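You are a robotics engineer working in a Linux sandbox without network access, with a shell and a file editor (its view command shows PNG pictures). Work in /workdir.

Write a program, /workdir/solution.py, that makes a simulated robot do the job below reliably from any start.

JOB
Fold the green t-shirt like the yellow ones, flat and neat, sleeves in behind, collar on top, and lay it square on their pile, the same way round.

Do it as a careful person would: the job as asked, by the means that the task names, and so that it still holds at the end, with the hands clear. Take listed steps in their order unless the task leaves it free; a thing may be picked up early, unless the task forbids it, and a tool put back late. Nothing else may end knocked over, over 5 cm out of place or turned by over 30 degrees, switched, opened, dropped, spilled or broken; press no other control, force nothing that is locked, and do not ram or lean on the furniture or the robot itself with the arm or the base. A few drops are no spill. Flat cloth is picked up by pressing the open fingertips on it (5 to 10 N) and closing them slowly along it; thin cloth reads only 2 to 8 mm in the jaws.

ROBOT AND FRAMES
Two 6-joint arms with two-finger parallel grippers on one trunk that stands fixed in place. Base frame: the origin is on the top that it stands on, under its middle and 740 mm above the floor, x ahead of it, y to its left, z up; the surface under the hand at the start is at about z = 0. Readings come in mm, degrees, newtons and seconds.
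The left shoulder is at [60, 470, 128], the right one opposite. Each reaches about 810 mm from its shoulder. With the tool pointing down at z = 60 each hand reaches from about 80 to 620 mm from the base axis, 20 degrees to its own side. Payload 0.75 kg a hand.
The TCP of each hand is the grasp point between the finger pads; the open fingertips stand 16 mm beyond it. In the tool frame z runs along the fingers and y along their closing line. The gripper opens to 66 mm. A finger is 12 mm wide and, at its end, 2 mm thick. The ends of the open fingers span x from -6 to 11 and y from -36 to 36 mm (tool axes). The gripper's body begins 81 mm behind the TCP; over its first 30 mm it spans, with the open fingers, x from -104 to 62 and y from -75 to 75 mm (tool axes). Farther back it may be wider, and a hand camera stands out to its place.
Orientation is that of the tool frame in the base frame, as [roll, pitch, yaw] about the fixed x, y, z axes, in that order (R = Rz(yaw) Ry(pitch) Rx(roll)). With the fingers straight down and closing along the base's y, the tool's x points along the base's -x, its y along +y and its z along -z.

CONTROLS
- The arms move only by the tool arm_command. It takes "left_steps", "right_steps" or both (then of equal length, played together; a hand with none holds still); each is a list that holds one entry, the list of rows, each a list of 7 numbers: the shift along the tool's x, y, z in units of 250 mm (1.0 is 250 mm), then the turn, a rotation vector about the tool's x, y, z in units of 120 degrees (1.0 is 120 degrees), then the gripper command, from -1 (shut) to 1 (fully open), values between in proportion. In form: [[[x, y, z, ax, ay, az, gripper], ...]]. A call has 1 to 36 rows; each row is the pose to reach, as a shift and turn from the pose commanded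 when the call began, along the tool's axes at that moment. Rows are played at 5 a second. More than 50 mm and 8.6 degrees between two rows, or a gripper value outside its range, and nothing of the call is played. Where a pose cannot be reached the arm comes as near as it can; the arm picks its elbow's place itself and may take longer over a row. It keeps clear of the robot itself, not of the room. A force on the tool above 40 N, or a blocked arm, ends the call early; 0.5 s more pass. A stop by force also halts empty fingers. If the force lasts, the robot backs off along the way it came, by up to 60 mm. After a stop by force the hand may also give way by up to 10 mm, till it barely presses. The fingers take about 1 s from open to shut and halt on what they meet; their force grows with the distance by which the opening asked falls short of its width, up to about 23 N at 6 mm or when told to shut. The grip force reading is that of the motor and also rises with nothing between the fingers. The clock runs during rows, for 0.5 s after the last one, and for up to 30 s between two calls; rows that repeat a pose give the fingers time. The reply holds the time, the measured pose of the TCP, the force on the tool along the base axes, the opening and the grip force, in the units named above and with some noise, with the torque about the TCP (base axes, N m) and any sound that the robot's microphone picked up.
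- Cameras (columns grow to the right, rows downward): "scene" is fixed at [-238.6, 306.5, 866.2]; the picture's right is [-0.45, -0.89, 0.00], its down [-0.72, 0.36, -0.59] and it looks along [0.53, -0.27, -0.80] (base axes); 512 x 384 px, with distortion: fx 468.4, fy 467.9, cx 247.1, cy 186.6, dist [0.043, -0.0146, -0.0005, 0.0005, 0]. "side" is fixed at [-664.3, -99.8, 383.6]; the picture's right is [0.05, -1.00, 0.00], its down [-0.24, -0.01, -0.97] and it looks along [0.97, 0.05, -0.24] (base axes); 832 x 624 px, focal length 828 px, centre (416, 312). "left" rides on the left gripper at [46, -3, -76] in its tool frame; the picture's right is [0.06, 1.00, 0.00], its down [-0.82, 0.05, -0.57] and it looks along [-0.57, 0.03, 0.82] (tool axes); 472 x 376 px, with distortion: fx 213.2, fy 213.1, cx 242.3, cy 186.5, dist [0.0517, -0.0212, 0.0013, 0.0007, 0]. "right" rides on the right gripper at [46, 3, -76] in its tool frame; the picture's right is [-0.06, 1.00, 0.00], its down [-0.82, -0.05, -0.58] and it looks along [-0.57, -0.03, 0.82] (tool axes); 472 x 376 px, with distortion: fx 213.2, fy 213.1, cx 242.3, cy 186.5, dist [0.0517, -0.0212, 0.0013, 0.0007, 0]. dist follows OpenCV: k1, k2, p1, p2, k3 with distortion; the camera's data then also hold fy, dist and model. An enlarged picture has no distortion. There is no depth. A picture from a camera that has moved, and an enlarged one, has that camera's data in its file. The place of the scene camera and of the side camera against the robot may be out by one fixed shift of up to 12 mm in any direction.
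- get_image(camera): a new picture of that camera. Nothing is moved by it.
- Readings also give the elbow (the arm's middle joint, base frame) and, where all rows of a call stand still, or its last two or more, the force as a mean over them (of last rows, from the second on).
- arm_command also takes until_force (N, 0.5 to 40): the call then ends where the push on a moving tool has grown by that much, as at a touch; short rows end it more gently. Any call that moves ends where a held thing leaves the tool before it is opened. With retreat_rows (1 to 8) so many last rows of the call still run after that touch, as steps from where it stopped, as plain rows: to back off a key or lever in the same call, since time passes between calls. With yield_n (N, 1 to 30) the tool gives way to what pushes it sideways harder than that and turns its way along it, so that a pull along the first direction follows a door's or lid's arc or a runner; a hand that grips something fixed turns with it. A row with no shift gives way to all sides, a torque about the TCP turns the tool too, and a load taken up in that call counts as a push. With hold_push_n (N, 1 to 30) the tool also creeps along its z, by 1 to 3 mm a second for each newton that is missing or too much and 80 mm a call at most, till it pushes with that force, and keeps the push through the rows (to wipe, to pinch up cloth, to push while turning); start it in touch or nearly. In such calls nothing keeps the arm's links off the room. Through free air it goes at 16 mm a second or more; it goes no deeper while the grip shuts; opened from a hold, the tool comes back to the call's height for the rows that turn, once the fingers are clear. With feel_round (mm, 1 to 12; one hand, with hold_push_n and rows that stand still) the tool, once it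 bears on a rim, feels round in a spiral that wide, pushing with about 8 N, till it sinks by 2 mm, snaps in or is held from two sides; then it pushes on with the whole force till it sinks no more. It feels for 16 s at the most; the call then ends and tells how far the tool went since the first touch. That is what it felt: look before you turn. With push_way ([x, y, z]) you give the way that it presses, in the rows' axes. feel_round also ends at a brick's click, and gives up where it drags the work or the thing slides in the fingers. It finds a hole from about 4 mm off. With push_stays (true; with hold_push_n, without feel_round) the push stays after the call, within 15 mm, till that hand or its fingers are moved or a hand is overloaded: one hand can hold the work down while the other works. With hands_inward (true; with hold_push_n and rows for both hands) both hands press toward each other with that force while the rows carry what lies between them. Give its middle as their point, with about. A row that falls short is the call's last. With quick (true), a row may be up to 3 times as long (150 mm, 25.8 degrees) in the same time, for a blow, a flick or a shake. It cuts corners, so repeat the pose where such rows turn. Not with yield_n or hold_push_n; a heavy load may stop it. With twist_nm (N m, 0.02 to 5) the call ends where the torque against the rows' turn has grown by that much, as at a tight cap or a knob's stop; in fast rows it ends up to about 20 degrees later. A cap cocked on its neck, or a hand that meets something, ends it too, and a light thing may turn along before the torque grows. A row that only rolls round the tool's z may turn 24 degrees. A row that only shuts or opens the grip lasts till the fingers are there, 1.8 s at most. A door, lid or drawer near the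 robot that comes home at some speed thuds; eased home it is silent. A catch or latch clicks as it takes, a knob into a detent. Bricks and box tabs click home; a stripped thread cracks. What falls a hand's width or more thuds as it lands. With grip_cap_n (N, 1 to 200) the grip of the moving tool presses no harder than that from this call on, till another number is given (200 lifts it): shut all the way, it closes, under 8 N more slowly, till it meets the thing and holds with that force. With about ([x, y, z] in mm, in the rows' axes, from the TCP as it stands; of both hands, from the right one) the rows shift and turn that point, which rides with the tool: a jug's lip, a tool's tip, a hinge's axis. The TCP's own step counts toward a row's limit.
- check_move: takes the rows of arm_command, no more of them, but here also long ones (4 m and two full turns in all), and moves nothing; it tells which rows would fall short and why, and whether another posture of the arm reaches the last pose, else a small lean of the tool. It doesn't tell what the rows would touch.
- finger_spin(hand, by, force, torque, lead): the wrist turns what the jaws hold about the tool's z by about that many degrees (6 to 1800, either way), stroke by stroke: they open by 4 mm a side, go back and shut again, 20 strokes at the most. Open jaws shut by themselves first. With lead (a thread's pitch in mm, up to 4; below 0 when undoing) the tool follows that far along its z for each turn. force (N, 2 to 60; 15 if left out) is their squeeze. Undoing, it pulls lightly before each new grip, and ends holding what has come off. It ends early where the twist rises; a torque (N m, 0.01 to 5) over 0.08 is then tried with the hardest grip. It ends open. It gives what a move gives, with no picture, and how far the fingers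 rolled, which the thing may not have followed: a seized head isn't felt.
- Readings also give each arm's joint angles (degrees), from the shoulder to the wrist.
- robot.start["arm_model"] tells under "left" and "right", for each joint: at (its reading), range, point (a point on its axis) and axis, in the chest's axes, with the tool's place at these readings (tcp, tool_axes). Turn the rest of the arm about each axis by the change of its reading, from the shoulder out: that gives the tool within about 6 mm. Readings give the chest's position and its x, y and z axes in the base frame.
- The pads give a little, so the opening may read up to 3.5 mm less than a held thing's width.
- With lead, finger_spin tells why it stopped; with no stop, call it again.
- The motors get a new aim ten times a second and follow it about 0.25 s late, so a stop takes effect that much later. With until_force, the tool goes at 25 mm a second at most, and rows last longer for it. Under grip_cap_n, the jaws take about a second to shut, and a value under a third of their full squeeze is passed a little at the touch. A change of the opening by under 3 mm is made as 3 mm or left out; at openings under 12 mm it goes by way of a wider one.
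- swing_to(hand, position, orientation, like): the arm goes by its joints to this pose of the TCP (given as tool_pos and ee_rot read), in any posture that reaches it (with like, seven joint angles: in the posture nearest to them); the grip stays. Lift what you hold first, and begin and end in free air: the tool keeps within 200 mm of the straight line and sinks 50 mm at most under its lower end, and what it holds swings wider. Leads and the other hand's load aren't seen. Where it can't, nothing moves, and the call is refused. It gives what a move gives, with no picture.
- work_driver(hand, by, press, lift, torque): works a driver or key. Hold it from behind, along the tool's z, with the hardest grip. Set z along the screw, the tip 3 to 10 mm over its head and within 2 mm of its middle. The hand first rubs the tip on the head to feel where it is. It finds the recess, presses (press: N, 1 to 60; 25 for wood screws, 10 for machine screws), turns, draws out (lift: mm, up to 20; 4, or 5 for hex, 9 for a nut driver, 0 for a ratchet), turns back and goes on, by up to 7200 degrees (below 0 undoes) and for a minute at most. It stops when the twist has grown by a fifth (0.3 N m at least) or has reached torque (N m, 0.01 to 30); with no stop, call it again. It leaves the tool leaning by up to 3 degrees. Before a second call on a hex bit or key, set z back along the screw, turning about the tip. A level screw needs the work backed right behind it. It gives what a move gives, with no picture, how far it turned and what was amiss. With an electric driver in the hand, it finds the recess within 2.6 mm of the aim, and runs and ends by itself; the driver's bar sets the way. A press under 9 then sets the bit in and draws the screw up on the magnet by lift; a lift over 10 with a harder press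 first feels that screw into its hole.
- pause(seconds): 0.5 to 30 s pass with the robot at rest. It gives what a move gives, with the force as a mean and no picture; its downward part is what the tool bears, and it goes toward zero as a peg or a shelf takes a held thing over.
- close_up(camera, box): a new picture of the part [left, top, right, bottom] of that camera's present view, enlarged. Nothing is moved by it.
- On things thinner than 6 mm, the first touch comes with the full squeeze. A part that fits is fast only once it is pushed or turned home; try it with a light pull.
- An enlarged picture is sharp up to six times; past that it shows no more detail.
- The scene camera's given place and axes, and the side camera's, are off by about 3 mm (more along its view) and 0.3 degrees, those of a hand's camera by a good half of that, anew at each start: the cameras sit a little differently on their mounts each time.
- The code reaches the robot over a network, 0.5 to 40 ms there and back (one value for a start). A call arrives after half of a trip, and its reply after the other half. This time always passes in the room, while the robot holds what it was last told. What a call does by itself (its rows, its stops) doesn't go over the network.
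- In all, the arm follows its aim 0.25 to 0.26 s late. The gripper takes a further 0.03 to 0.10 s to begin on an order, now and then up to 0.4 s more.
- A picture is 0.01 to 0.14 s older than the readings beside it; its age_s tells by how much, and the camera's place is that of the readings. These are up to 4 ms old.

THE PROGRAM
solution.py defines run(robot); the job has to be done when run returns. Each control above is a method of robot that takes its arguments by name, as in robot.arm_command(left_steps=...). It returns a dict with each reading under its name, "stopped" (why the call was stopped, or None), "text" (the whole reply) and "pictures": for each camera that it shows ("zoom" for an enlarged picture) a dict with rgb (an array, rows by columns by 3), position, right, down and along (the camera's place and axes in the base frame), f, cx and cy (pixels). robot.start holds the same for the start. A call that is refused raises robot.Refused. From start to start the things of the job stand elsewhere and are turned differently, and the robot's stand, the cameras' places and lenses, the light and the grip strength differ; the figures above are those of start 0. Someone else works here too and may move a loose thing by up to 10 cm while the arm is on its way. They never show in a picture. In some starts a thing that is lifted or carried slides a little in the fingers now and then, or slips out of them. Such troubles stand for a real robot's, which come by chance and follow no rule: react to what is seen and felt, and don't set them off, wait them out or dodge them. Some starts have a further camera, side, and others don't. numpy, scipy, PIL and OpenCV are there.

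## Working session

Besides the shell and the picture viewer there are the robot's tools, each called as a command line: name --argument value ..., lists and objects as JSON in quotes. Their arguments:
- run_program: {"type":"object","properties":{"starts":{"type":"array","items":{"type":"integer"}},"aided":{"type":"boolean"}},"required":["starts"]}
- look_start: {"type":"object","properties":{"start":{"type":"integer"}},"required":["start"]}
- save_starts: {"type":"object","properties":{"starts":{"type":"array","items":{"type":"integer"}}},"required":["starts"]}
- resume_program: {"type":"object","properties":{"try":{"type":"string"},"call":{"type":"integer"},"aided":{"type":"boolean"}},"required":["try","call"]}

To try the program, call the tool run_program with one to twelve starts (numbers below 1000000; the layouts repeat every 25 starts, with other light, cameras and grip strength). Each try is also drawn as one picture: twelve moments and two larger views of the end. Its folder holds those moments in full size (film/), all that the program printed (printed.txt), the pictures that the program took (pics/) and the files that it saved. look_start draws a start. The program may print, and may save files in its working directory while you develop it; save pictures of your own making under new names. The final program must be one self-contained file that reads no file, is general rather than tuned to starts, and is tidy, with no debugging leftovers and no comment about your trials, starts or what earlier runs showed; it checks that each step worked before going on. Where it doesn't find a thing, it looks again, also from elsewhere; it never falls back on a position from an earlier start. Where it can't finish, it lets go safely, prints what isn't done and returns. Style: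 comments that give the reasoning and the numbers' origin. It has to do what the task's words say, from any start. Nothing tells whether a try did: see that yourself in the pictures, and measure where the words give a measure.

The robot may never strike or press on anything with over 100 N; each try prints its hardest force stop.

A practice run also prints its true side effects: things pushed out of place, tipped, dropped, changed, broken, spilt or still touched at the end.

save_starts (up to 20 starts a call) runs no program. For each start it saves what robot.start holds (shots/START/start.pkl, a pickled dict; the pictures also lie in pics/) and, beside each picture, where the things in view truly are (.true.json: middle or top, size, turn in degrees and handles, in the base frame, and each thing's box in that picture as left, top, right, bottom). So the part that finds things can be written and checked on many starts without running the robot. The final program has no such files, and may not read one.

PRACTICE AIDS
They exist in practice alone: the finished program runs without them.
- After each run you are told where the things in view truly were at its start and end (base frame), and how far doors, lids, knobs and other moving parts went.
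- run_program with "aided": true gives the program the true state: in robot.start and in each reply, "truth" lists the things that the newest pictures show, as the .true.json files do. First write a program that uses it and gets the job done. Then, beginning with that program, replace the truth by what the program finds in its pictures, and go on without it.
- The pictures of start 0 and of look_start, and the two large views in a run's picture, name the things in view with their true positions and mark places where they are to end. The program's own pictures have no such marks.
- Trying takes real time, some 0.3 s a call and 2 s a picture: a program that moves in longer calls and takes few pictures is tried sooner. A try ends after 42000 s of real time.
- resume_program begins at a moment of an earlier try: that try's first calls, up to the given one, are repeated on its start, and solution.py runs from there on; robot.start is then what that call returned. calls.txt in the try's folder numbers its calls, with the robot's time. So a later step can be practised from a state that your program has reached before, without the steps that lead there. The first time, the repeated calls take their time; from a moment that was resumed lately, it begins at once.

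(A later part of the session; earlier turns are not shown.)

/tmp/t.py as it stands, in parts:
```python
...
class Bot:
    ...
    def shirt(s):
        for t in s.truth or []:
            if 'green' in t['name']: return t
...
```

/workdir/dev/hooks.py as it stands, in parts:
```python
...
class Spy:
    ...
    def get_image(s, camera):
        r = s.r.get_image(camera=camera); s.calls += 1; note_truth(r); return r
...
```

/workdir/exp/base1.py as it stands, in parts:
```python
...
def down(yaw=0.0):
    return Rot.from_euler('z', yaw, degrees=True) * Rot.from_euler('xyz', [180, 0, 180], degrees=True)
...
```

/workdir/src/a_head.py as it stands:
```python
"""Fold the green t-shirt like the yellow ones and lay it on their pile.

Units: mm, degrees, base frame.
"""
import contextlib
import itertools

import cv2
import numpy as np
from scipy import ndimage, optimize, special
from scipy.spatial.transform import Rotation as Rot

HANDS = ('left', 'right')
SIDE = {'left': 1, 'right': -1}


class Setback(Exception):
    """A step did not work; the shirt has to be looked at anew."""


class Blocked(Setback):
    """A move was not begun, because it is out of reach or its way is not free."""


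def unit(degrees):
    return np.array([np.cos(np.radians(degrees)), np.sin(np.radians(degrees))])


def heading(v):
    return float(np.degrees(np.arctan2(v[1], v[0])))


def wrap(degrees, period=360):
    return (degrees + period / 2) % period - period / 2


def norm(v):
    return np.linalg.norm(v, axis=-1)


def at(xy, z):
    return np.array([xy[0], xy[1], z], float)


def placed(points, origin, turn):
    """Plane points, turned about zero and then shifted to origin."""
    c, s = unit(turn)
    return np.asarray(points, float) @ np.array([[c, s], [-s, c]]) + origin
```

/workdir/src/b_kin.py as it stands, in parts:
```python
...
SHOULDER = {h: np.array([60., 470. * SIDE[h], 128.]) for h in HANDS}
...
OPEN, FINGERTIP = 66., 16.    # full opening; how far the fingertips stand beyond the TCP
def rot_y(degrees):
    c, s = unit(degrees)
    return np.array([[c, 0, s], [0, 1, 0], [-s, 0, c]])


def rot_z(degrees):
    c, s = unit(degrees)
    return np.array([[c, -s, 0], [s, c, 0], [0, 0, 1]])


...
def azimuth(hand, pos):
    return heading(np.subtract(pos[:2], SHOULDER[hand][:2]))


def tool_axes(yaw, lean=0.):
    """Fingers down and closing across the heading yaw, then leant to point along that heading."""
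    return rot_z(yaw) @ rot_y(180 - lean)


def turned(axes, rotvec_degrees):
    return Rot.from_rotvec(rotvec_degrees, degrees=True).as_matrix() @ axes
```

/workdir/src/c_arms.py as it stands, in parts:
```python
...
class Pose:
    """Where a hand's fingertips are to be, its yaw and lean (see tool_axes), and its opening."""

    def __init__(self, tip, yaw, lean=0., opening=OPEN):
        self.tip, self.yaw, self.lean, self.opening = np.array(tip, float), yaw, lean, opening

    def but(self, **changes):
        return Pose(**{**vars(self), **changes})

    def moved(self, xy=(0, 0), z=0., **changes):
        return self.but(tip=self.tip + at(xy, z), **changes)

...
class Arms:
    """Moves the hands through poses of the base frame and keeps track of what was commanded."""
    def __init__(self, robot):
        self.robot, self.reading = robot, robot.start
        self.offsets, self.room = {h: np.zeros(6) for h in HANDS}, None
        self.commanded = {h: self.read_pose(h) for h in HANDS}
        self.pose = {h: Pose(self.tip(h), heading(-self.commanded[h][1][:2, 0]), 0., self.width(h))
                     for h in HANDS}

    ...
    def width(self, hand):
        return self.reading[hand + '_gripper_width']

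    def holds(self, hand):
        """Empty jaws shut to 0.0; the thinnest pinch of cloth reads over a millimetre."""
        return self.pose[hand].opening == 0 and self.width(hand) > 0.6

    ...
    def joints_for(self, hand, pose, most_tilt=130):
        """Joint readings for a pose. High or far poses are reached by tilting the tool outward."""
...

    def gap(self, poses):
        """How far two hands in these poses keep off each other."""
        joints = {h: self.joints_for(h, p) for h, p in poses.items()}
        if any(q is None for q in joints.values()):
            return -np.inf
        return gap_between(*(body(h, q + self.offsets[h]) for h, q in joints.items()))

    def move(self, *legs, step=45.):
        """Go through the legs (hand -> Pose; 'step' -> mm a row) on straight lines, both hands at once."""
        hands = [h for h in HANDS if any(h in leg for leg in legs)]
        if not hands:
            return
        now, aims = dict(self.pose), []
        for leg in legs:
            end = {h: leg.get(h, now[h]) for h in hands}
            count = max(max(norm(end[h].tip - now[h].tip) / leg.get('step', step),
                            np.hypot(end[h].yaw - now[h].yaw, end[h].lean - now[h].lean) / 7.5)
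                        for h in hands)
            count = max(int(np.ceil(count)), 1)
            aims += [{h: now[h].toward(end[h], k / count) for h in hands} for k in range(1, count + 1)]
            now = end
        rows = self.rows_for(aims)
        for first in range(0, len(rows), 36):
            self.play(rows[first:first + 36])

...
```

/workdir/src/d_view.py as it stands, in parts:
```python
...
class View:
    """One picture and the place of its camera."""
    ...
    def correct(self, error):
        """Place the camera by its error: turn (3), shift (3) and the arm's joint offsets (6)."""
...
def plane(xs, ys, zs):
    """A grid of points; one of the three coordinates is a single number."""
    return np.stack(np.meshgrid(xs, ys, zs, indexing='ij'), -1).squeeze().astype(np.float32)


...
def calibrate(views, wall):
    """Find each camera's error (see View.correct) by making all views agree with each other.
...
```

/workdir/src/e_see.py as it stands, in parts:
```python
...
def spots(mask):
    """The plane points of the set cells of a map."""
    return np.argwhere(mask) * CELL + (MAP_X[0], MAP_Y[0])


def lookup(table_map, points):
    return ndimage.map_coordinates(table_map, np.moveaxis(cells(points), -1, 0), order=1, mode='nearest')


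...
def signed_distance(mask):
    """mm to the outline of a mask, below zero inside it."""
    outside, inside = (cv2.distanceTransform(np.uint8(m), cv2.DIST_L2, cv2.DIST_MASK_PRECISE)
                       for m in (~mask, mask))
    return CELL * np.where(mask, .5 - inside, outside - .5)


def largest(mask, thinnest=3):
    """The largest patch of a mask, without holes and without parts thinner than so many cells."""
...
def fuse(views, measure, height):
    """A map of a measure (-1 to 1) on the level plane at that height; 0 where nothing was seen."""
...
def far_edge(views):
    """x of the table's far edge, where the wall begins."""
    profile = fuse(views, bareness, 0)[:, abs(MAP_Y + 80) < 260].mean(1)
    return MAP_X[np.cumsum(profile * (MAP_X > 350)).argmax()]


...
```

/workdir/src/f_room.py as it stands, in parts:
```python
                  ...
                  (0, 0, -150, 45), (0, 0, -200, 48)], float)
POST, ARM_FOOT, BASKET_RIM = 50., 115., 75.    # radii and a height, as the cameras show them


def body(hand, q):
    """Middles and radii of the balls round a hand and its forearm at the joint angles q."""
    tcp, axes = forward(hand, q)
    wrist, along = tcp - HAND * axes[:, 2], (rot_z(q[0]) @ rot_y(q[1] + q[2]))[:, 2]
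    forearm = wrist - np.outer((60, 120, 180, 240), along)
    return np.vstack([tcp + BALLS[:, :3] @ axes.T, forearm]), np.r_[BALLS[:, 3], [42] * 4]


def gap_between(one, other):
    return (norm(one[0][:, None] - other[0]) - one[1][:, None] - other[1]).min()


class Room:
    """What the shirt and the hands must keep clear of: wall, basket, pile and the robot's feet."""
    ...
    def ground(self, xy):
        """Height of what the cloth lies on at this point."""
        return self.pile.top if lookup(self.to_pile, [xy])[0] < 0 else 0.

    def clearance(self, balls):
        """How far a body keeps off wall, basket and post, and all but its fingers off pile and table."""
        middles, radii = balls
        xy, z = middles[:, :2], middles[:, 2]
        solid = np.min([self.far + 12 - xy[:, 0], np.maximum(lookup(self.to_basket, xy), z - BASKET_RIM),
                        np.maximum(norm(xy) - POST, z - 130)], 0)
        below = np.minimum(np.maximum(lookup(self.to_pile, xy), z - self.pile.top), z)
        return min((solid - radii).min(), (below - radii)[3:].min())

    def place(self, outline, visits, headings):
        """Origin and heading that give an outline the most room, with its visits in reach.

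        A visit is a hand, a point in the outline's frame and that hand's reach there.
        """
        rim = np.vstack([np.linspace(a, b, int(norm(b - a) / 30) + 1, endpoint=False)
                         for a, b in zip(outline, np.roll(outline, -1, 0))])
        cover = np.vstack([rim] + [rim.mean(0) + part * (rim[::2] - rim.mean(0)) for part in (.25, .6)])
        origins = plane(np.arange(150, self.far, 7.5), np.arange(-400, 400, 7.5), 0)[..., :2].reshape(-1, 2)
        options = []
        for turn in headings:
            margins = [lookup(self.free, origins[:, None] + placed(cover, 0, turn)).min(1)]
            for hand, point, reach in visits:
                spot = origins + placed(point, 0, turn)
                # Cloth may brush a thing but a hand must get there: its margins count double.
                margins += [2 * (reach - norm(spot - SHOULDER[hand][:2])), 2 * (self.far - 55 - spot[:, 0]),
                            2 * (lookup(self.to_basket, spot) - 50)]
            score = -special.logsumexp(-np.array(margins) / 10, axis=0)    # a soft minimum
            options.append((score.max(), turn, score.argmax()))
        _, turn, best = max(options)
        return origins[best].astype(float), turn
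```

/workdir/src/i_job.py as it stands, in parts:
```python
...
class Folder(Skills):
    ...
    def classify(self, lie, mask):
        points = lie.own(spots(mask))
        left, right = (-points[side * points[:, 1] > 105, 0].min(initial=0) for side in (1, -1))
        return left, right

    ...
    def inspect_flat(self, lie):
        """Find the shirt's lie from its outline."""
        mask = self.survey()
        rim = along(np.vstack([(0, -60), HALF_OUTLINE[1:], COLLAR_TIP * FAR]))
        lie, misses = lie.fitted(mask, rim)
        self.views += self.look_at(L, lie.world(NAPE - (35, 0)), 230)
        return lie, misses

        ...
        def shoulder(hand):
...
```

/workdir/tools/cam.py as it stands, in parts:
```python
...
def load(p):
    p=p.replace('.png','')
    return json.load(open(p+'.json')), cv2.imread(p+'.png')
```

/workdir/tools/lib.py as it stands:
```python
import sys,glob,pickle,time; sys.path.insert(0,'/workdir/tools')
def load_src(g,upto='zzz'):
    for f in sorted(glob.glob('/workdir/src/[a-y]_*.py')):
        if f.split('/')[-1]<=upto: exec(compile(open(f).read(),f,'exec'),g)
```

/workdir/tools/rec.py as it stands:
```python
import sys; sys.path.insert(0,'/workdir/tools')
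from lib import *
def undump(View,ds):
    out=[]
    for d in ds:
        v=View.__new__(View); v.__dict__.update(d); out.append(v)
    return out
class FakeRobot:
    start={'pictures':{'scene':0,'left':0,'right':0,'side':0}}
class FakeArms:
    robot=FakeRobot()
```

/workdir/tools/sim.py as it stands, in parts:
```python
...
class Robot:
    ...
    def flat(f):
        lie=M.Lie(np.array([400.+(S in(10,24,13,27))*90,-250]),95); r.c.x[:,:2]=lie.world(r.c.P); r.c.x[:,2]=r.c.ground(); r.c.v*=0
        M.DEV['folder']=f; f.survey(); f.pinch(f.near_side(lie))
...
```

View /workdir/view/a.png

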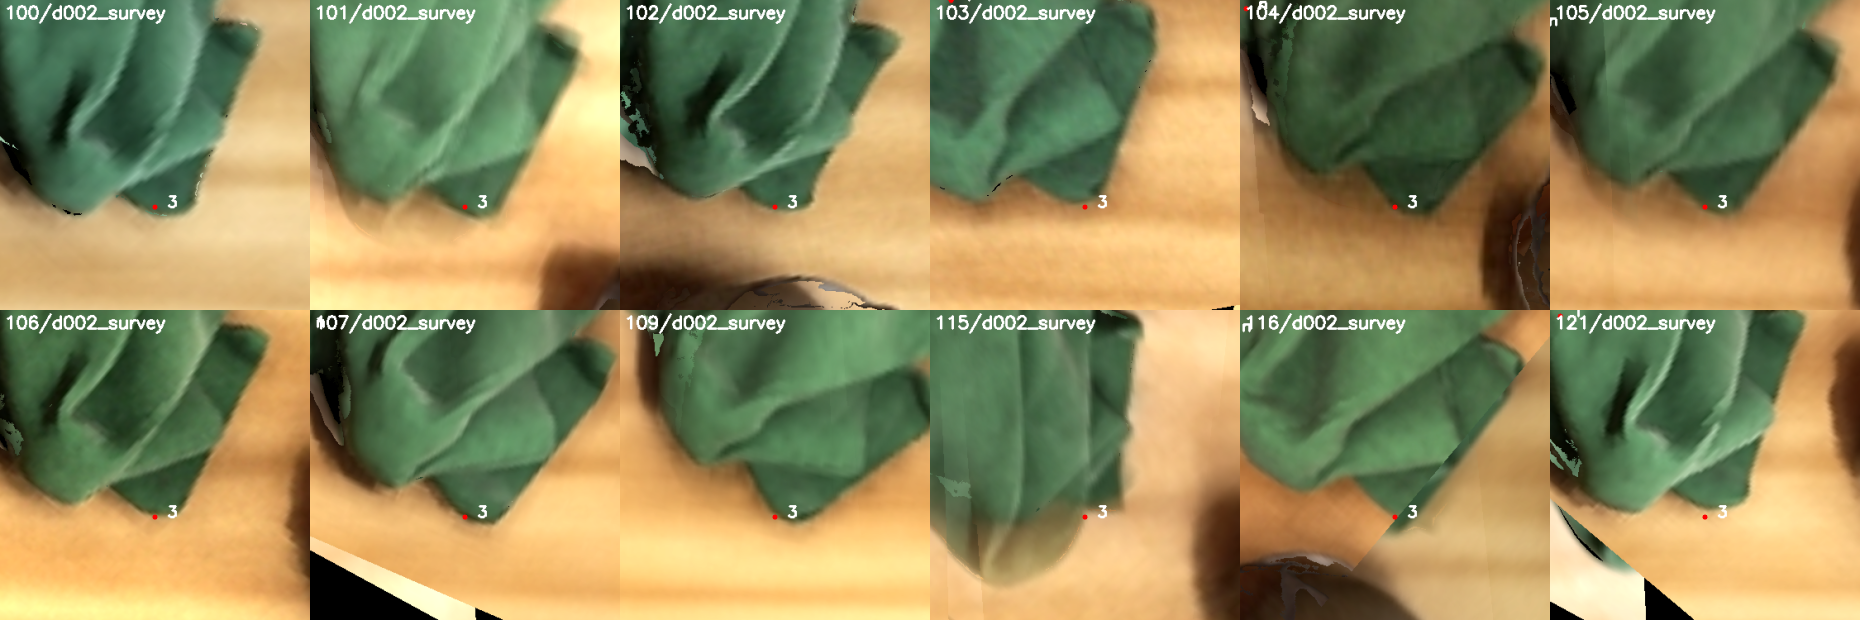

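```bash
cd /workdir; mkdir -p old; cp -r src old/src009; cp -r dev old/dev009
python3 - <<'E'
import re
def sub(f,a,b,n=1):
    s=open(f).read(); assert s.count(a)>=1,(f,a); open(f,'w').write(s.replace(a,b) if n==0 else s.replace(a,b,n))
sub('src/a_head.py',"""HANDS = ('left', 'right')
SIDE = {'left': 1, 'right': -1}
""","""HANDS = L, R = 'left', 'right'
SIDE, OTHER = {L: 1, R: -1}, {L: R, R: L}
""")
s=open('src/b_kin.py').read(); s=s[:s.index('def tool_axes')]+'''def turned(axes, rotvec_degrees):
    return cv2.Rodrigues(np.radians(np.float64(rotvec_degrees)))[0] @ axes


def tool_axes(yaw, lean=(0, 0)):
    """Fingers down and closing across the heading yaw, then leant by so many degrees to x and y."""
    return turned(rot_z(yaw) @ rot_y(180), (lean[1], -lean[0], 0))
'''; open('src/b_kin.py','w').write(s)
f='src/c_arms.py'
sub(f,"""    def __init__(self, tip, yaw, lean=0., opening=OPEN):
        self.tip, self.yaw, self.lean, self.opening = np.array(tip, float), yaw, lean, opening
""","""    def __init__(self, tip, yaw, lean=(0, 0), opening=OPEN):
        self.tip, self.lean = np.array(tip, float), np.array(lean, float)
        self.yaw, self.opening = yaw, opening
""")
sub(f,"heading(-self.commanded[h][1][:2, 0]), 0., self.width(h))","heading(-self.commanded[h][1][:2, 0]), opening=self.width(h))")
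s=open(f).read(); a=s.index('    def gap(self, poses)'); b=s.index('    def move(self'); open(f,'w').write(s[:a]+s[b:])
sub(f,"np.hypot(end[h].yaw - now[h].yaw, end[h].lean - now[h].lean) / 7.5)","norm(at(end[h].lean - now[h].lean, end[h].yaw - now[h].yaw)) / 7.5)")
f='src/f_room.py'
sub(f,"POST, ARM_FOOT, BASKET_RIM = 50., 115., 75.    # radii and a height, as the cameras show them",
"""# The robot's mast stands on a post at the origin. Radii and heights as the cameras show them.
MAST, POST, POST_TOP, ARM_FOOT, BASKET_RIM = 22., 48., 110., 115., 75.""")
sub(f,"np.maximum(norm(xy) - POST, z - 130)], 0)","np.maximum(norm(xy) - POST, z - POST_TOP), norm(xy) - MAST], 0)")
sub(f,"keeps off wall, basket and post,","keeps off wall, basket and mast,")
s=open(f).read(); s=s[:s.index('    def place(')]+'''    def access(self, hand, xy, reach=REACH):
        """By how many mm points on the table lie within the part where this hand can work."""
        out = norm(xy - SHOULDER[hand][:2])
        return np.min([reach - out, out - ARM_FOOT - 40, self.far - 50 - xy[..., 0], norm(xy) - POST - 25,
                       lookup(self.to_basket, xy) - 50], 0)

    def place(self, outline, visits, headings, curtain=()):
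        """Origin and heading that give an outline the most room, with its visits in reach.

        A visit is a hand, a point in the outline's frame and that hand's reach there. Where the cloth
        hangs down before it is laid (the line curtain), it must be ahead of the mast.
        """
        rim = along(np.vstack([outline, outline[:1]]), 30)
        cover = np.vstack([rim] + [rim.mean(0) + part * (rim[::2] - rim.mean(0)) for part in (.25, .6)])
        origins = plane(np.arange(90, self.far, 7.5), np.arange(-400, 400, 7.5), 0)[..., :2].reshape(-1, 2)
        options = []
        for turn in headings:
            margins = [lookup(self.free, origins[:, None] + placed(cover, 0, turn)).min(1)]
            # Cloth may brush a thing but a hand must get there: its margins count double.
            margins += [2 * self.access(hand, origins + placed(point, 0, turn), reach)
                        for hand, point, reach in visits]
            if len(curtain):
                hanging = origins[:, None] + placed(along(curtain, 30), 0, turn)
                margins.append(np.maximum(hanging[..., 0], abs(hanging[..., 1])).min(1) - POST)
            score = -special.logsumexp(-np.array(margins) / 10, axis=0)    # a soft minimum
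            options.append((score.max(), turn, score.argmax()))
        _, turn, best = max(options)
        return Lie(origins[best].astype(float), turn)
'''
s=s.replace("\n\n\ndef body(","\n# How far from its shoulder a hand gets: upright, to pinch, and leaning, to put cloth down.\nREACH, LONG_REACH = 610., 700.\n\n\ndef body(")
open(f,'w').write(s)
s=open('src/a_head.py').read()+'''

def along(points, spacing=8.):
    """Evenly spread points on a line through the given ones."""
    return np.vstack([np.linspace(a, b, int(norm(np.subtract(b, a)) / spacing) + 1, endpoint=False)
                      for a, b in zip(points, points[1:])])


class Lie:
    """How a thing lies: the origin and heading of its own frame on the table."""

    def __init__(self, origin, turn):
        self.origin, self.turn = origin, turn

    def world(self, points):
        return placed(points, self.origin, self.turn)

    def own(self, points):
        return placed(points - self.origin, 0, -self.turn)
'''; open('src/a_head.py','w').write(s)
E
cat > src/g_skills.py <<'E'


# -------------------------------------------------------------------- skills
# Fingertips (x, y, z), yaw and lean of the right hand; the left one mirrors it. The tour shows
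# wall and table from varied wrist angles, for the calibration. From the first lookout a hand sees
# the table under it and, between its fingers, the middle; from the second it sees the middle whole.
TOUR = [(380, -170, 190, 45, 0), (330, -130, 160, 75, 20), (190, -210, 280, 140, 0),
        (190, -220, 290, 65, 0), (350, -300, 290, -5, 0), (340, -230, 300, 40, 0)]
LOOKOUTS = [(380, -300, 330, 90, 0), (380, -240, 350, 90, 22)]
# The leans to choose from for a hand that holds cloth; x is away from its shoulder.
LEANS = np.array([(0, 0)] + [size * unit(way) for size in range(15, 110, 15)
                             for way in range(0, 360, 30) if size <= 60 or unit(way)[0] > .4])
CLOTH = 4.       # thickness of the shirt lying flat, back and front together
PRESS = 6.       # the arm gives about 1.5 N a mm, so aiming this far under the cloth presses with 9 N
JAWS = 38.       # opening for a pinch: it takes in a corner and little else
ROOMY = 25.      # a gap that leaves room for the arms' lag and for the cameras' error


def mirrored(hand, x, y, z, yaw, lean):
    return Pose((x, -y * SIDE[hand], z), -yaw * SIDE[hand], lean * unit(-yaw * SIDE[hand]))


def green_mask(views, height=CLOTH):
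    mask = largest(fuse(views, greenness, height) > 0)
    if mask.sum() * CELL ** 2 < 50 ** 2:
        raise Setback('the green shirt is not in view')
    return mask


def crowding(gap):
    """The cost of a gap: nothing where it is roomy, steeply more as it closes."""
    return (np.maximum(ROOMY - gap, 0) / 8) ** 2 + 10 * np.maximum(3 - gap, 0)


class Skills:
    """Looking, pinching, carrying and letting go."""

    def __init__(self, robot):
        self.robot, self.arms, self.errors = robot, Arms(robot), {}
        self.room, self.views = None, []

    def pictures(self, *cameras):
        views = []
        for camera in cameras:
            picture = self.robot.get_image(camera=camera)['pictures'][camera]
            views.append(View(camera, picture, self.arms.reading))
            if camera in self.errors:
                views[-1].correct(self.errors[camera])
        return views

    def go(self, poses):
        """Take empty hands to poses: straight, or by a detour, or one after the other.

        The still row at the end lets the arms settle, for a picture is older than its readings.
        """
        now = {h: self.arms.pose[h] for h in poses}
        up = {h: p.moved(z=max(120 - p.tip[2], 0)) for h, p in now.items()}
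        ahead = {h: p.but(tip=np.maximum(p.tip, (240, -np.inf, 200))) for h, p in now.items()}
        back = {h: p.moved(-110 * unit(azimuth(h, p.tip))) for h, p in up.items()}
        routes = [[up, poses], [ahead, poses], [back, poses], [up, ahead, poses]]
        routes += [[{h: via[h]} for h in order for via in (detour, poses)]
                   for detour in (up, ahead, back) for order in itertools.permutations(poses)]
        for route in routes:
            with contextlib.suppress(Blocked):
                return self.arms.move(*route, poses)
        raise Blocked('a hand finds no free way')

    def view_from(self, poses):
        self.go(poses)
        return self.pictures(*poses)

    def get_bearings(self):
        """Calibrate the hands and their cameras, and find wall, basket and pile."""
        views = []
        for stop in TOUR + LOOKOUTS:
            views += self.view_from({h: mirrored(h, *stop) for h in HANDS})
        views += self.pictures('scene')
        # The wall stands about a finger's width behind the table's edge.
        errors, agreeing = calibrate(views, far_edge(views) + 15)
        if agreeing < 100:
            raise Setback('the cameras do not agree with each other')
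        self.errors = errors
        self.arms.offsets = {h: errors[h][6:] for h in HANDS}
        self.room = self.arms.room = Room(views)
        self.views = views

    def free_hands(self):
        return [h for h in HANDS if self.arms.pose[h].opening > 0]

    def rest(self, *hands):
        self.go({h: mirrored(h, *LOOKOUTS[0]) for h in hands})

    def survey(self):
        """Look at the table with the free hands; gives the map of the shirt."""
        hands = self.free_hands()
        self.rest(*hands)
        self.views = self.pictures('scene', *hands)
        self.views += self.view_from({h: mirrored(h, *LOOKOUTS[1]) for h in hands})
        return green_mask(self.views)

    def look_at(self, hand, xy, distance=330.):
        """A picture that has this point amid its clear band, as steep as the arm can make it."""
        yaw = azimuth(hand, xy)
        for lean in range(0, 60, 5):
            # The camera is 92 mm behind the fingertips and 46 mm beside them; the band
            # above the fingers has its middle 10 degrees ahead of the tool's axis.
            camera = at(xy, 0) - distance * tool_axes(yaw, (lean + 10) * unit(yaw))[:, 2]
            pose = Pose(camera + tool_axes(yaw, lean * unit(yaw)) @ (-46, 0, 92), yaw, lean * unit(yaw))
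            if self.arms.joints_for(hand, pose, 0) is not None:
                with contextlib.suppress(Blocked):
                    return self.view_from({hand: pose})
        return []

    def postures(self, hand, tip, yaw, opening):
        """Poses in which to pinch at tip, as (cost, pose, body), best first.

        The jaws should close across yaw. Leaning about their closing line keeps both tips on the
        cloth and adds reach; turning off yaw does too, and both make room for the other hand.
        """
        found, straight = [], azimuth(hand, tip)
        for turn, lean in itertools.product(range(-180, 180, 15), range(-30, 60, 10)):
            off, twist = wrap(turn, 180), wrap(yaw + turn - straight)
            if abs(twist) > 150 or abs(off) > 60:
                continue
            pose = Pose(tip, straight + twist, lean * unit(straight + twist), opening)
            joints = [self.arms.joints_for(hand, pose.moved(z=z), 0) for z in (20, -10)]
            if all(q is not None for q in joints):
                balls = body(hand, joints[1] + self.arms.offsets[hand])
                cost = (off / 20) ** 2 + (lean / 25) ** 2 + (twist / 100) ** 2
                found.append((cost + crowding(self.room.clearance(balls) + 10), pose, balls))
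        if not found:
            raise Blocked(f'the {hand} hand cannot reach {np.round(tip)}')
        return sorted(found, key=lambda option: option[0])[:30]

    def aim(self, finders, views):
        """The best poses for the finders' points that keep the two hands clear of each other."""
        mask = green_mask(views)
        found = {h: find(mask) for h, find in finders.items()}
        options = [self.postures(h, at(found[h][0], self.room.ground(found[h][0])), found[h][1], JAWS)
                   if h in found else [(0, None, self.arms.body(h))] for h in HANDS]
        pair = min(itertools.product(*options),
                   key=lambda p: p[0][0] + p[1][0] + crowding(gap_between(p[0][2], p[1][2])))
        return {h: option[1] for h, option in zip(HANDS, pair) if h in found}

    def pinch(self, finders):
        """Pinch the cloth. A finder (one for each hand) gives a point and a yaw from the shirt's map."""
        for harder in (0, 2, 4):
            # A last look from close by sharpens the aim, and shows if the shirt was moved meanwhile.
            planned = self.aim(finders, self.views)
            self.views += self.view_from({h: p.moved(-1.8 * p.lean, 130, opening=OPEN)
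                                          for h, p in planned.items()})
            self.nip(self.aim(finders, self.views), PRESS + harder)
            finders = {h: find for h, find in finders.items() if not self.arms.holds(h)}
            if not finders:
                return
            self.release(*finders)
            self.survey()
        raise Setback('the cloth could not be pinched')

    def nip(self, poses, press):
        """Press the open fingertips on the cloth, shut them along it and lift it a little."""
        arms = self.arms
        arms.move({h: p.moved(z=55) for h, p in poses.items()},
                  {'step': 20, **{h: p.moved(z=16) for h, p in poses.items()}})
        # Friction holds each hand some millimetres off its aim, and will do so again on the way down.
        poses = {h: p.moved(np.clip(p.tip - arms.tip(h), -8, 8)[:2], -2) for h, p in poses.items()}
        arms.move({'step': 9, **poses})
        poses = {h: p.but(tip=at(p.tip, arms.tip(h)[2] - press)) for h, p in poses.items()}
        arms.move(poses, *({h: p.but(opening=p.opening * part) for h, p in poses.items()} for part in (.5, 0)),
                  {'step': 15, **{h: p.moved(z=40, opening=0) for h, p in poses.items()}})

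    def leanings(self, hand, pose):
        """The leans with which a hand reaches a pose: the poses, their costs and their bodies."""
        found = []
        for lean in placed(LEANS, 0, azimuth(hand, pose.tip)):
            q = self.arms.joints_for(hand, pose.but(lean=lean), 0)
            if q is not None:
                balls = body(hand, q + self.arms.offsets[hand])
                cost = (norm(lean) / 35) ** 2 + (q[3] / 70) ** 2 + crowding(self.room.clearance(balls))
                found.append((pose.but(lean=lean), cost, balls))
        if not found:
            raise Blocked(f'the {hand} hand cannot reach {pose.tip.round()}')
        return list(zip(*found))

    def path_through(self, stations):
        """Poses at most 150 mm apart through the stations. The jaws turn as the cloth does."""
        def facing(tips):
            return heading(tips[L] - tips[R]) if len(tips) == 2 else azimuth(*next(iter(tips.items())))

        path = [{h: self.arms.pose[h] for h in stations[0]}]
        for station in stations:
            start = {h: p.tip for h, p in path[-1].items()}
            count = 1 + int(max(norm(station[h] - start[h]) for h in start) / 150)
            for part in np.arange(1, count + 1) / count:
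                tips = {h: start[h] + part * (station[h] - start[h]) for h in start}
                turn = wrap(facing(tips) - facing({h: p.tip for h, p in path[-1].items()}))
                # The wrist rolls 175 degrees either way; leaning may use up the last 35 of them.
                path.append({h: p.but(tip=tips[h], yaw=np.clip(p.yaw + turn, azimuth(h, tips[h]) - 140,
                                                               azimuth(h, tips[h]) + 140))
                             for h, p in path[-1].items()})
        return path[1:]

    def guide(self, *stations, step=40.):
        """Take the held cloth through stations (hand -> fingertips), and check that it is still held.

        Each hand in turn gets the cheapest smooth run of leans that keeps it clear of the other.
        """
        hands, path = list(stations[0]), self.path_through(stations)
        options = {h: [self.leanings(h, poses[h]) for poses in path] for h in hands}
        bodies = {h: [None if h in hands else self.arms.body(h)] * len(path) for h in HANDS}
        for hand in hands + hands[:-1]:
            total, leans, came_from = np.zeros(1), [self.arms.pose[hand].lean], []
            for (poses, costs, balls), other in zip(options[hand], bodies[OTHER[hand]]):
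                before, leans = leans, np.array([p.lean for p in poses])
                steps = total + (norm(leans[:, None] - before) / 22) ** 2
                came_from.append(steps.argmin(1))
                total = steps.min(1) + costs + [crowding(gap_between(b, other)) if other else 0 for b in balls]
            best = total.argmin()
            for n in reversed(range(len(path))):
                path[n][hand], _, bodies[hand][n] = (column[best] for column in options[hand][n])
                best = came_from[n][best]
        self.arms.move(*path, step=step)
        for hand in hands:
            if not self.arms.holds(hand):
                raise Setback(f'the {hand} hand has lost the cloth')

    def carry(self, aims):
        """Take both hands up to the aims, rising first so that the cloth is not dragged over things.

        They turn about their middle, which keeps the cloth spread between them.
        """
        now, stations = {h: self.arms.pose[h].tip for h in HANDS}, []
        middles = np.array([(tips[L] + tips[R])[:2] / 2 for tips in (now, aims)])
        spans = np.array([(tips[L] - tips[R])[:2] for tips in (now, aims)])
        turn = wrap(heading(spans[1]) - heading(spans[0]))
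        for part, rise in ((.1, .35), (.35, .75), (.7, .95), (1, 1)):
            middle = middles[0] + part * (middles[1] - middles[0])
            half = unit(heading(spans[0]) + part * turn) * np.interp(part, (0, 1), norm(spans)) / 2
            stations.append({h: at(middle + SIDE[h] * half, max(rise * aims[h][2], now[h][2] * (1 - part)))
                             for h in HANDS})
        self.guide(*stations, step=45)

    def release(self, *hands):
        """Open, and rise slowly at first so that the cloth drops off the fingers."""
        opened = {h: self.arms.pose[h].but(opening=max(JAWS - 8, self.arms.pose[h].opening)) for h in hands}
        self.arms.move(opened, {'step': 20, **{h: p.moved(-.5 * p.lean, 40) for h, p in opened.items()}})
E
cat > src/h_shirt.py <<'E'


# ----------------------------------------------------------------- the shirt
# Its own frame: a runs from the hem to the collar, b to the left of that. It is laid with the collar
# to the robot's left, so b > 0 is the near side. The outline was measured on the shirt lying flat.
HEM, ARMPIT, CUFF, SLEEVE = np.array([(0., 156.), (250., 156.), (238., 197.), (312., 247.)])
SEAM, COLLAR_TIP, NAPE = np.array([(380., 152.), (423., 52.), (411., 20.)])
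FAR = np.array([1, -1])    # mirrors a point to the far side
INSET = 14.                # an edge or corner is pinched this far in
# Stretches of the outline by which the shirt is recognised. Each has the cloth on its right.
SHOULDER_RIM = np.array([CUFF, SLEEVE, SEAM, COLLAR_TIP, NAPE, NAPE * FAR, COLLAR_TIP * FAR])
HEM_RIM = np.array([(120, -HEM[1]), HEM * FAR, HEM, (120, HEM[1])])
CORNER_RIM = np.array([(0, 20), HEM, (170, HEM[1])])
SIDE_RIM = np.vstack([CORNER_RIM, ARMPIT, SHOULDER_RIM[:-1]])


def below_shoulder(b):
    """The point to pinch on the shoulder line, so far from the shirt's middle."""
    return np.array([np.interp(b, (COLLAR_TIP[1], SEAM[1]), (COLLAR_TIP[0], SEAM[0])) - INSET - 3, b])


def probes(rim):
    """Points 5 mm outside and inside of a rim, and their signed distances from the cloth's edge."""
    points = along(rim)
    ahead = np.diff(np.vstack([points, rim[-1]]), axis=0)
    outward = placed(ahead / norm(ahead)[:, None], 0, 90)
    return np.vstack([points + 5 * outward, points - 5 * outward]), np.repeat((5, -5), len(points))


def refit(mask, rim, lie):
    """The lie near the given one that puts a rim on the mask's outline, and its mean miss in mm."""
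    distance, (points, expected) = signed_distance(mask), probes(rim)
    middle = points.mean(0)

    def misses(x):
        return lookup(distance, placed(points - middle, x[:2], x[2] / 2)) - expected

    x = np.r_[lie.world(middle), lie.turn * 2]    # a degree moves the rim by about 2 mm
    for scale in (15, 3):
        x = optimize.least_squares(misses, x, loss='cauchy', f_scale=scale, diff_step=1e-3).x
    return Lie(placed(-middle, x[:2], x[2] / 2), x[2] / 2), np.minimum(abs(misses(x)), 20).mean()


def recognise(mask, rim, turns):
    """Like refit, but the rim may lie anywhere on the mask's outline, at any of these headings."""
    distance, (points, expected) = signed_distance(mask), probes(rim)
    outline, anchor = spots(mask & (distance > -CELL))[::2], rim[len(rim) // 2]
    options = []
    for turn in turns:
        found = lookup(distance, outline[:, None] + placed(points[::3] - anchor, 0, turn))
        miss = np.minimum(abs(found - expected[::3]), 20).mean(1)
        options.append((miss.min(), turn, miss.argmin()))
    _, turn, best = min(options)
    return refit(mask, rim, Lie(outline[best] - placed(anchor, 0, turn), turn))


def point_on(rim, lie, point, yaw=0.):
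    """A finder for a point of the shirt's own frame, told by the rim next to it."""
    def find(mask):
        now, miss = refit(mask, rim, lie)
        if miss > 6:
            raise Setback('the shirt no longer lies as it did')
        return now.world(point), now.turn + yaw
    return find


def corner_toward(direction, near, radius):
    """A finder for the cloth's outermost corner toward a heading, within radius of a point."""
    def find(mask):
        points = spots(mask)
        close = points[norm(points - near) < radius]
        reach = close @ unit(direction)
        if len(close) < 20 or lookup(np.float32(mask), [close[reach.argmax()] + 8 * unit(direction)])[0] > .5:
            raise Setback('a corner of the shirt is not where it should be')
        tip = close[(reach > reach.max() - CELL) & (norm(close - close[reach.argmax()]) < 12)].mean(0)
        outward = heading(tip - points[norm(points - tip) < 30].mean(0))
        return tip - INSET * unit(outward), outward
    return find


def edges(mask, lie, stations):
    """The least and the greatest b of the cloth at each of these values of a."""
    across = np.arange(-300., 300)
    on = lookup(np.float32(mask), lie.world(plane(stations, across, 0)[..., :2].reshape(-1, len(across), 2))) > .5
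    return across[on.argmax(1)], across[::-1][on[:, ::-1].argmax(1)]
E
cat > /tmp/t2.py <<'E'
import sys; sys.path.insert(0,'/workdir/tools')
from rec import *
load_src(globals(),'h_zzz')
for f in sorted(glob.glob('/workdir/runs/009_*/d*classify.pkl')):
    d=pickle.load(open(f,'rb')); views=undump(View,d['views']); t=d['truth']; m=green_mask(views); turn=d['args'][0][2]; out=[]; t0=time.time()
    for name,rim,c in (('D',SHOULDER_RIM,130),("D'",SHOULDER_RIM[::-1]*FAR,-130),('SS',HEM_RIM,0)):
        lie,miss=recognise(m,rim,turn+c+np.arange(-35,36,5)); err=norm(lie.world((410,0))-t['neck'][:2])
        out.append(f'{name} {miss:4.1f} turn {wrap(lie.turn-turn):4.0f} err {err:3.0f} horn {Lie(d["args"][0][1],turn).own(lie.world(below_shoulder(62))).round()}' if miss<4.5 else f'{name} {miss:4.1f}')
    print(f[23:31],' | '.join(out),round(time.time()-t0,2))
for f in sorted(glob.glob('/workdir/runs/009_*/d*inspect_flat.pkl')):
    d=pickle.load(open(f,'rb')); views=undump(View,d['views']); m=green_mask(views); lie,miss=recognise(m,SIDE_RIM,np.arange(60,150,5)); print(f[23:31],round(miss,1),[round(refit(m,r,lie)[1],1) for r in (CORNER_RIM,SHOULDER_RIM[2:])])
E
python3 /tmp/t2.py
```

```text
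100/d019 D  8.6 | D'  6.5 | SS  2.1 turn  -16 err 233 horn [167. -50.] 0.15
101/d033 D  9.7 | D'  1.6 turn -131 err   7 horn [-101. -204.] | SS  8.2 0.09
101/d040 D  5.1 | D'  8.2 | SS  6.2 0.11
102/d019 D  3.2 turn  141 err   9 horn [-191.   86.] | D'  6.8 | SS  7.3 0.11
103/d019 D  6.0 | D'  9.9 | SS  9.3 0.13
103/d040 D  1.9 turn  138 err  13 horn [-212.   86.] | D'  6.5 | SS  8.3 0.17
105/d031 D  1.3 turn  142 err   4 horn [-226.   94.] | D'  8.1 | SS  7.5 0.15
106/d019 D  5.9 | D'  6.4 | SS  3.3 turn   -5 err 238 horn [150.  42.] 0.13
107/d034 D  2.2 turn  139 err   7 horn [-218.   93.] | D'  6.2 | SS  7.7 0.18
109/d019 D  4.1 turn  142 err  11 horn [-224.   83.] | D'  7.3 | SS  7.4 0.12
115/d019 D  2.6 turn  142 err  15 horn [-210.   83.] | D'  6.4 | SS  7.6 0.12
115/d048 D  8.5 | D'  2.0 turn -143 err   9 horn [-124. -149.] | SS  7.9 0.14
116/d019 D  2.6 turn  137 err   5 horn [-167.   67.] | D'  7.1 | SS 12.2 0.13
121/d019 D  2.8 turn  142 err  10 horn [-218.   87.] | D'  8.5 | SS  6.8 0.12
121/d048 D  8.3 | D'  1.1 turn -148 err   2 horn [-128. -173.] | SS  8.1 0.13
100/d028 8.6 [np.float64(2.1), np.float64(9.8)]
102/d027 13.0 [np.float64(10.5), np.float64(10.3)]
105/d039 11.3 [np.float64(0.8), np.float64(1.3)]
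106/d028 11.0 [np.float64(2.8), np.float64(4.4)]
107/d042 10.7 [np.float64(1.1), np.float64(1.4)]
109/d027 13.2 [np.float64(10.2), np.float64(0.9)]
109/d035 14.6 [np.float64(5.0), np.float64(5.9)]
115/d027 10.8 [np.float64(6.4), np.float64(11.5)]
116/d027 13.2 [np.float64(8.0), np.float64(11.6)]
116/d035 13.4 [np.float64(8.1), np.float64(9.6)]
121/d027 9.4 [np.float64(1.7), np.float64(2.4)]
```

```bash
cd /workdir; ls -la . src dev tools; wc -l src/*.py dev/*.py tools/*.py
```

```text
.:
total 120
drwxr-xr-x 12 agent agent  4096 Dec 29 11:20 .
drwxr-xr-x 22 root  root   4096 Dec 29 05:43 ..
drwxr-xr-x  2 agent agent  4096 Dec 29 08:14 dev
drwxr-xr-x  2 agent agent  4096 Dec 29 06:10 exp
drwxr-xr-x  4 agent agent  4096 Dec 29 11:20 old
drwxr-xr-x  2 agent agent  4096 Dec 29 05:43 pics
drwxr-xr-x 49 agent agent  4096 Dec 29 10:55 runs
drwxr-xr-x 34 agent agent  4096 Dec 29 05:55 shots
-rw-r--r--  1 agent agent 69171 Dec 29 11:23 solution.py
drwxr-xr-x  2 agent agent  4096 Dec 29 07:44 src
drwxr-xr-x  3 agent agent  4096 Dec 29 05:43 start0
drwxr-xr-x  2 agent agent  4096 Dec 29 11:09 tools
drwxr-xr-x  2 agent agent  4096 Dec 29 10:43 view

dev:
total 24
drwxr-xr-x  2 agent agent 4096 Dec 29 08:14 .
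drwxr-xr-x 12 agent agent 4096 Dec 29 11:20 ..
-rw-r--r--  1 agent agent 1334 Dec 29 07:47 aided1.py
-rw-r--r--  1 agent agent 5813 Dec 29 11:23 hooks.py
-rw-r--r--  1 agent agent  531 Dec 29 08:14 var1.py

src:
total 92
drwxr-xr-x  2 agent agent  4096 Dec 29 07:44 .
drwxr-xr-x 12 agent agent  4096 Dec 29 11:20 ..
-rw-r--r--  1 agent agent  1742 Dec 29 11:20 a_head.py
-rw-r--r--  1 agent agent  2905 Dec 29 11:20 b_kin.py
-rw-r--r--  1 agent agent  6388 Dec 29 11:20 c_arms.py
-rw-r--r--  1 agent agent  8789 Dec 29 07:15 d_view.py
-rw-r--r--  1 agent agent  7815 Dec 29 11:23 e_see.py
-rw-r--r--  1 agent agent  4936 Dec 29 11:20 f_room.py
-rw-r--r--  1 agent agent 13428 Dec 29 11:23 g_skills.py
-rw-r--r--  1 agent agent  4209 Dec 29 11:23 h_shirt.py
-rw-r--r--  1 agent agent 13144 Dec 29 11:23 i_job.py

tools:
total 92
drwxr-xr-x  2 agent agent  4096 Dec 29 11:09 .
drwxr-xr-x 12 agent agent  4096 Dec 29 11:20 ..
-rw-r--r--  1 agent agent  4594 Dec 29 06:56 ba.py
-rw-r--r--  1 agent agent   270 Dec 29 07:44 build.py
-rw-r--r--  1 agent agent  1443 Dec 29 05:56 cam.py
-rw-r--r--  1 agent agent   101 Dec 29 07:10 colours.py
-rw-r--r--  1 agent agent  1837 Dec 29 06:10 dry.py
-rw-r--r--  1 agent agent   228 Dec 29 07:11 lib.py
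-rw-r--r--  1 agent agent   902 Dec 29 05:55 montage.py
-rw-r--r--  1 agent agent   824 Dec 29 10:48 nips.py
-rw-r--r--  1 agent agent   951 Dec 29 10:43 pick.py
-rw-r--r--  1 agent agent  2047 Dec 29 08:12 places.py
-rw-r--r--  1 agent agent   314 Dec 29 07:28 rec.py
-rw-r--r--  1 agent agent  3094 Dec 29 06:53 sfm.py
-rw-r--r--  1 agent agent   606 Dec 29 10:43 sheet.py
-rw-r--r--  1 agent agent   691 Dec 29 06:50 shots.py
-rw-r--r--  1 agent agent 11355 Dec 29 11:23 sim.py
-rw-r--r--  1 agent agent  1294 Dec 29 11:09 templ.py
-rw-r--r--  1 agent agent  1450 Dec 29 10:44 top.py
-rw-r--r--  1 agent agent   324 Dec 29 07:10 truth.py
    68 src/a_head.py
    72 src/b_kin.py
   129 src/c_arms.py
   161 src/d_view.py
   173 src/e_see.py
    87 src/f_room.py
   247 src/g_skills.py
    86 src/h_shirt.py
   260 src/i_job.py
    24 dev/aided1.py
    89 dev/hooks.py
     9 dev/var1.py
    77 tools/ba.py
     5 tools/build.py
    31 tools/cam.py
     3 tools/colours.py
    30 tools/dry.py
     4 tools/lib.py
    17 tools/montage.py
    16 tools/nips.py
    13 tools/pick.py
    30 tools/places.py
    11 tools/rec.py
    47 tools/sfm.py
    11 tools/sheet.py
    13 tools/shots.py
   147 tools/sim.py
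    15 tools/templ.py
    21 tools/top.py
     7 tools/truth.py
  1903 total
```

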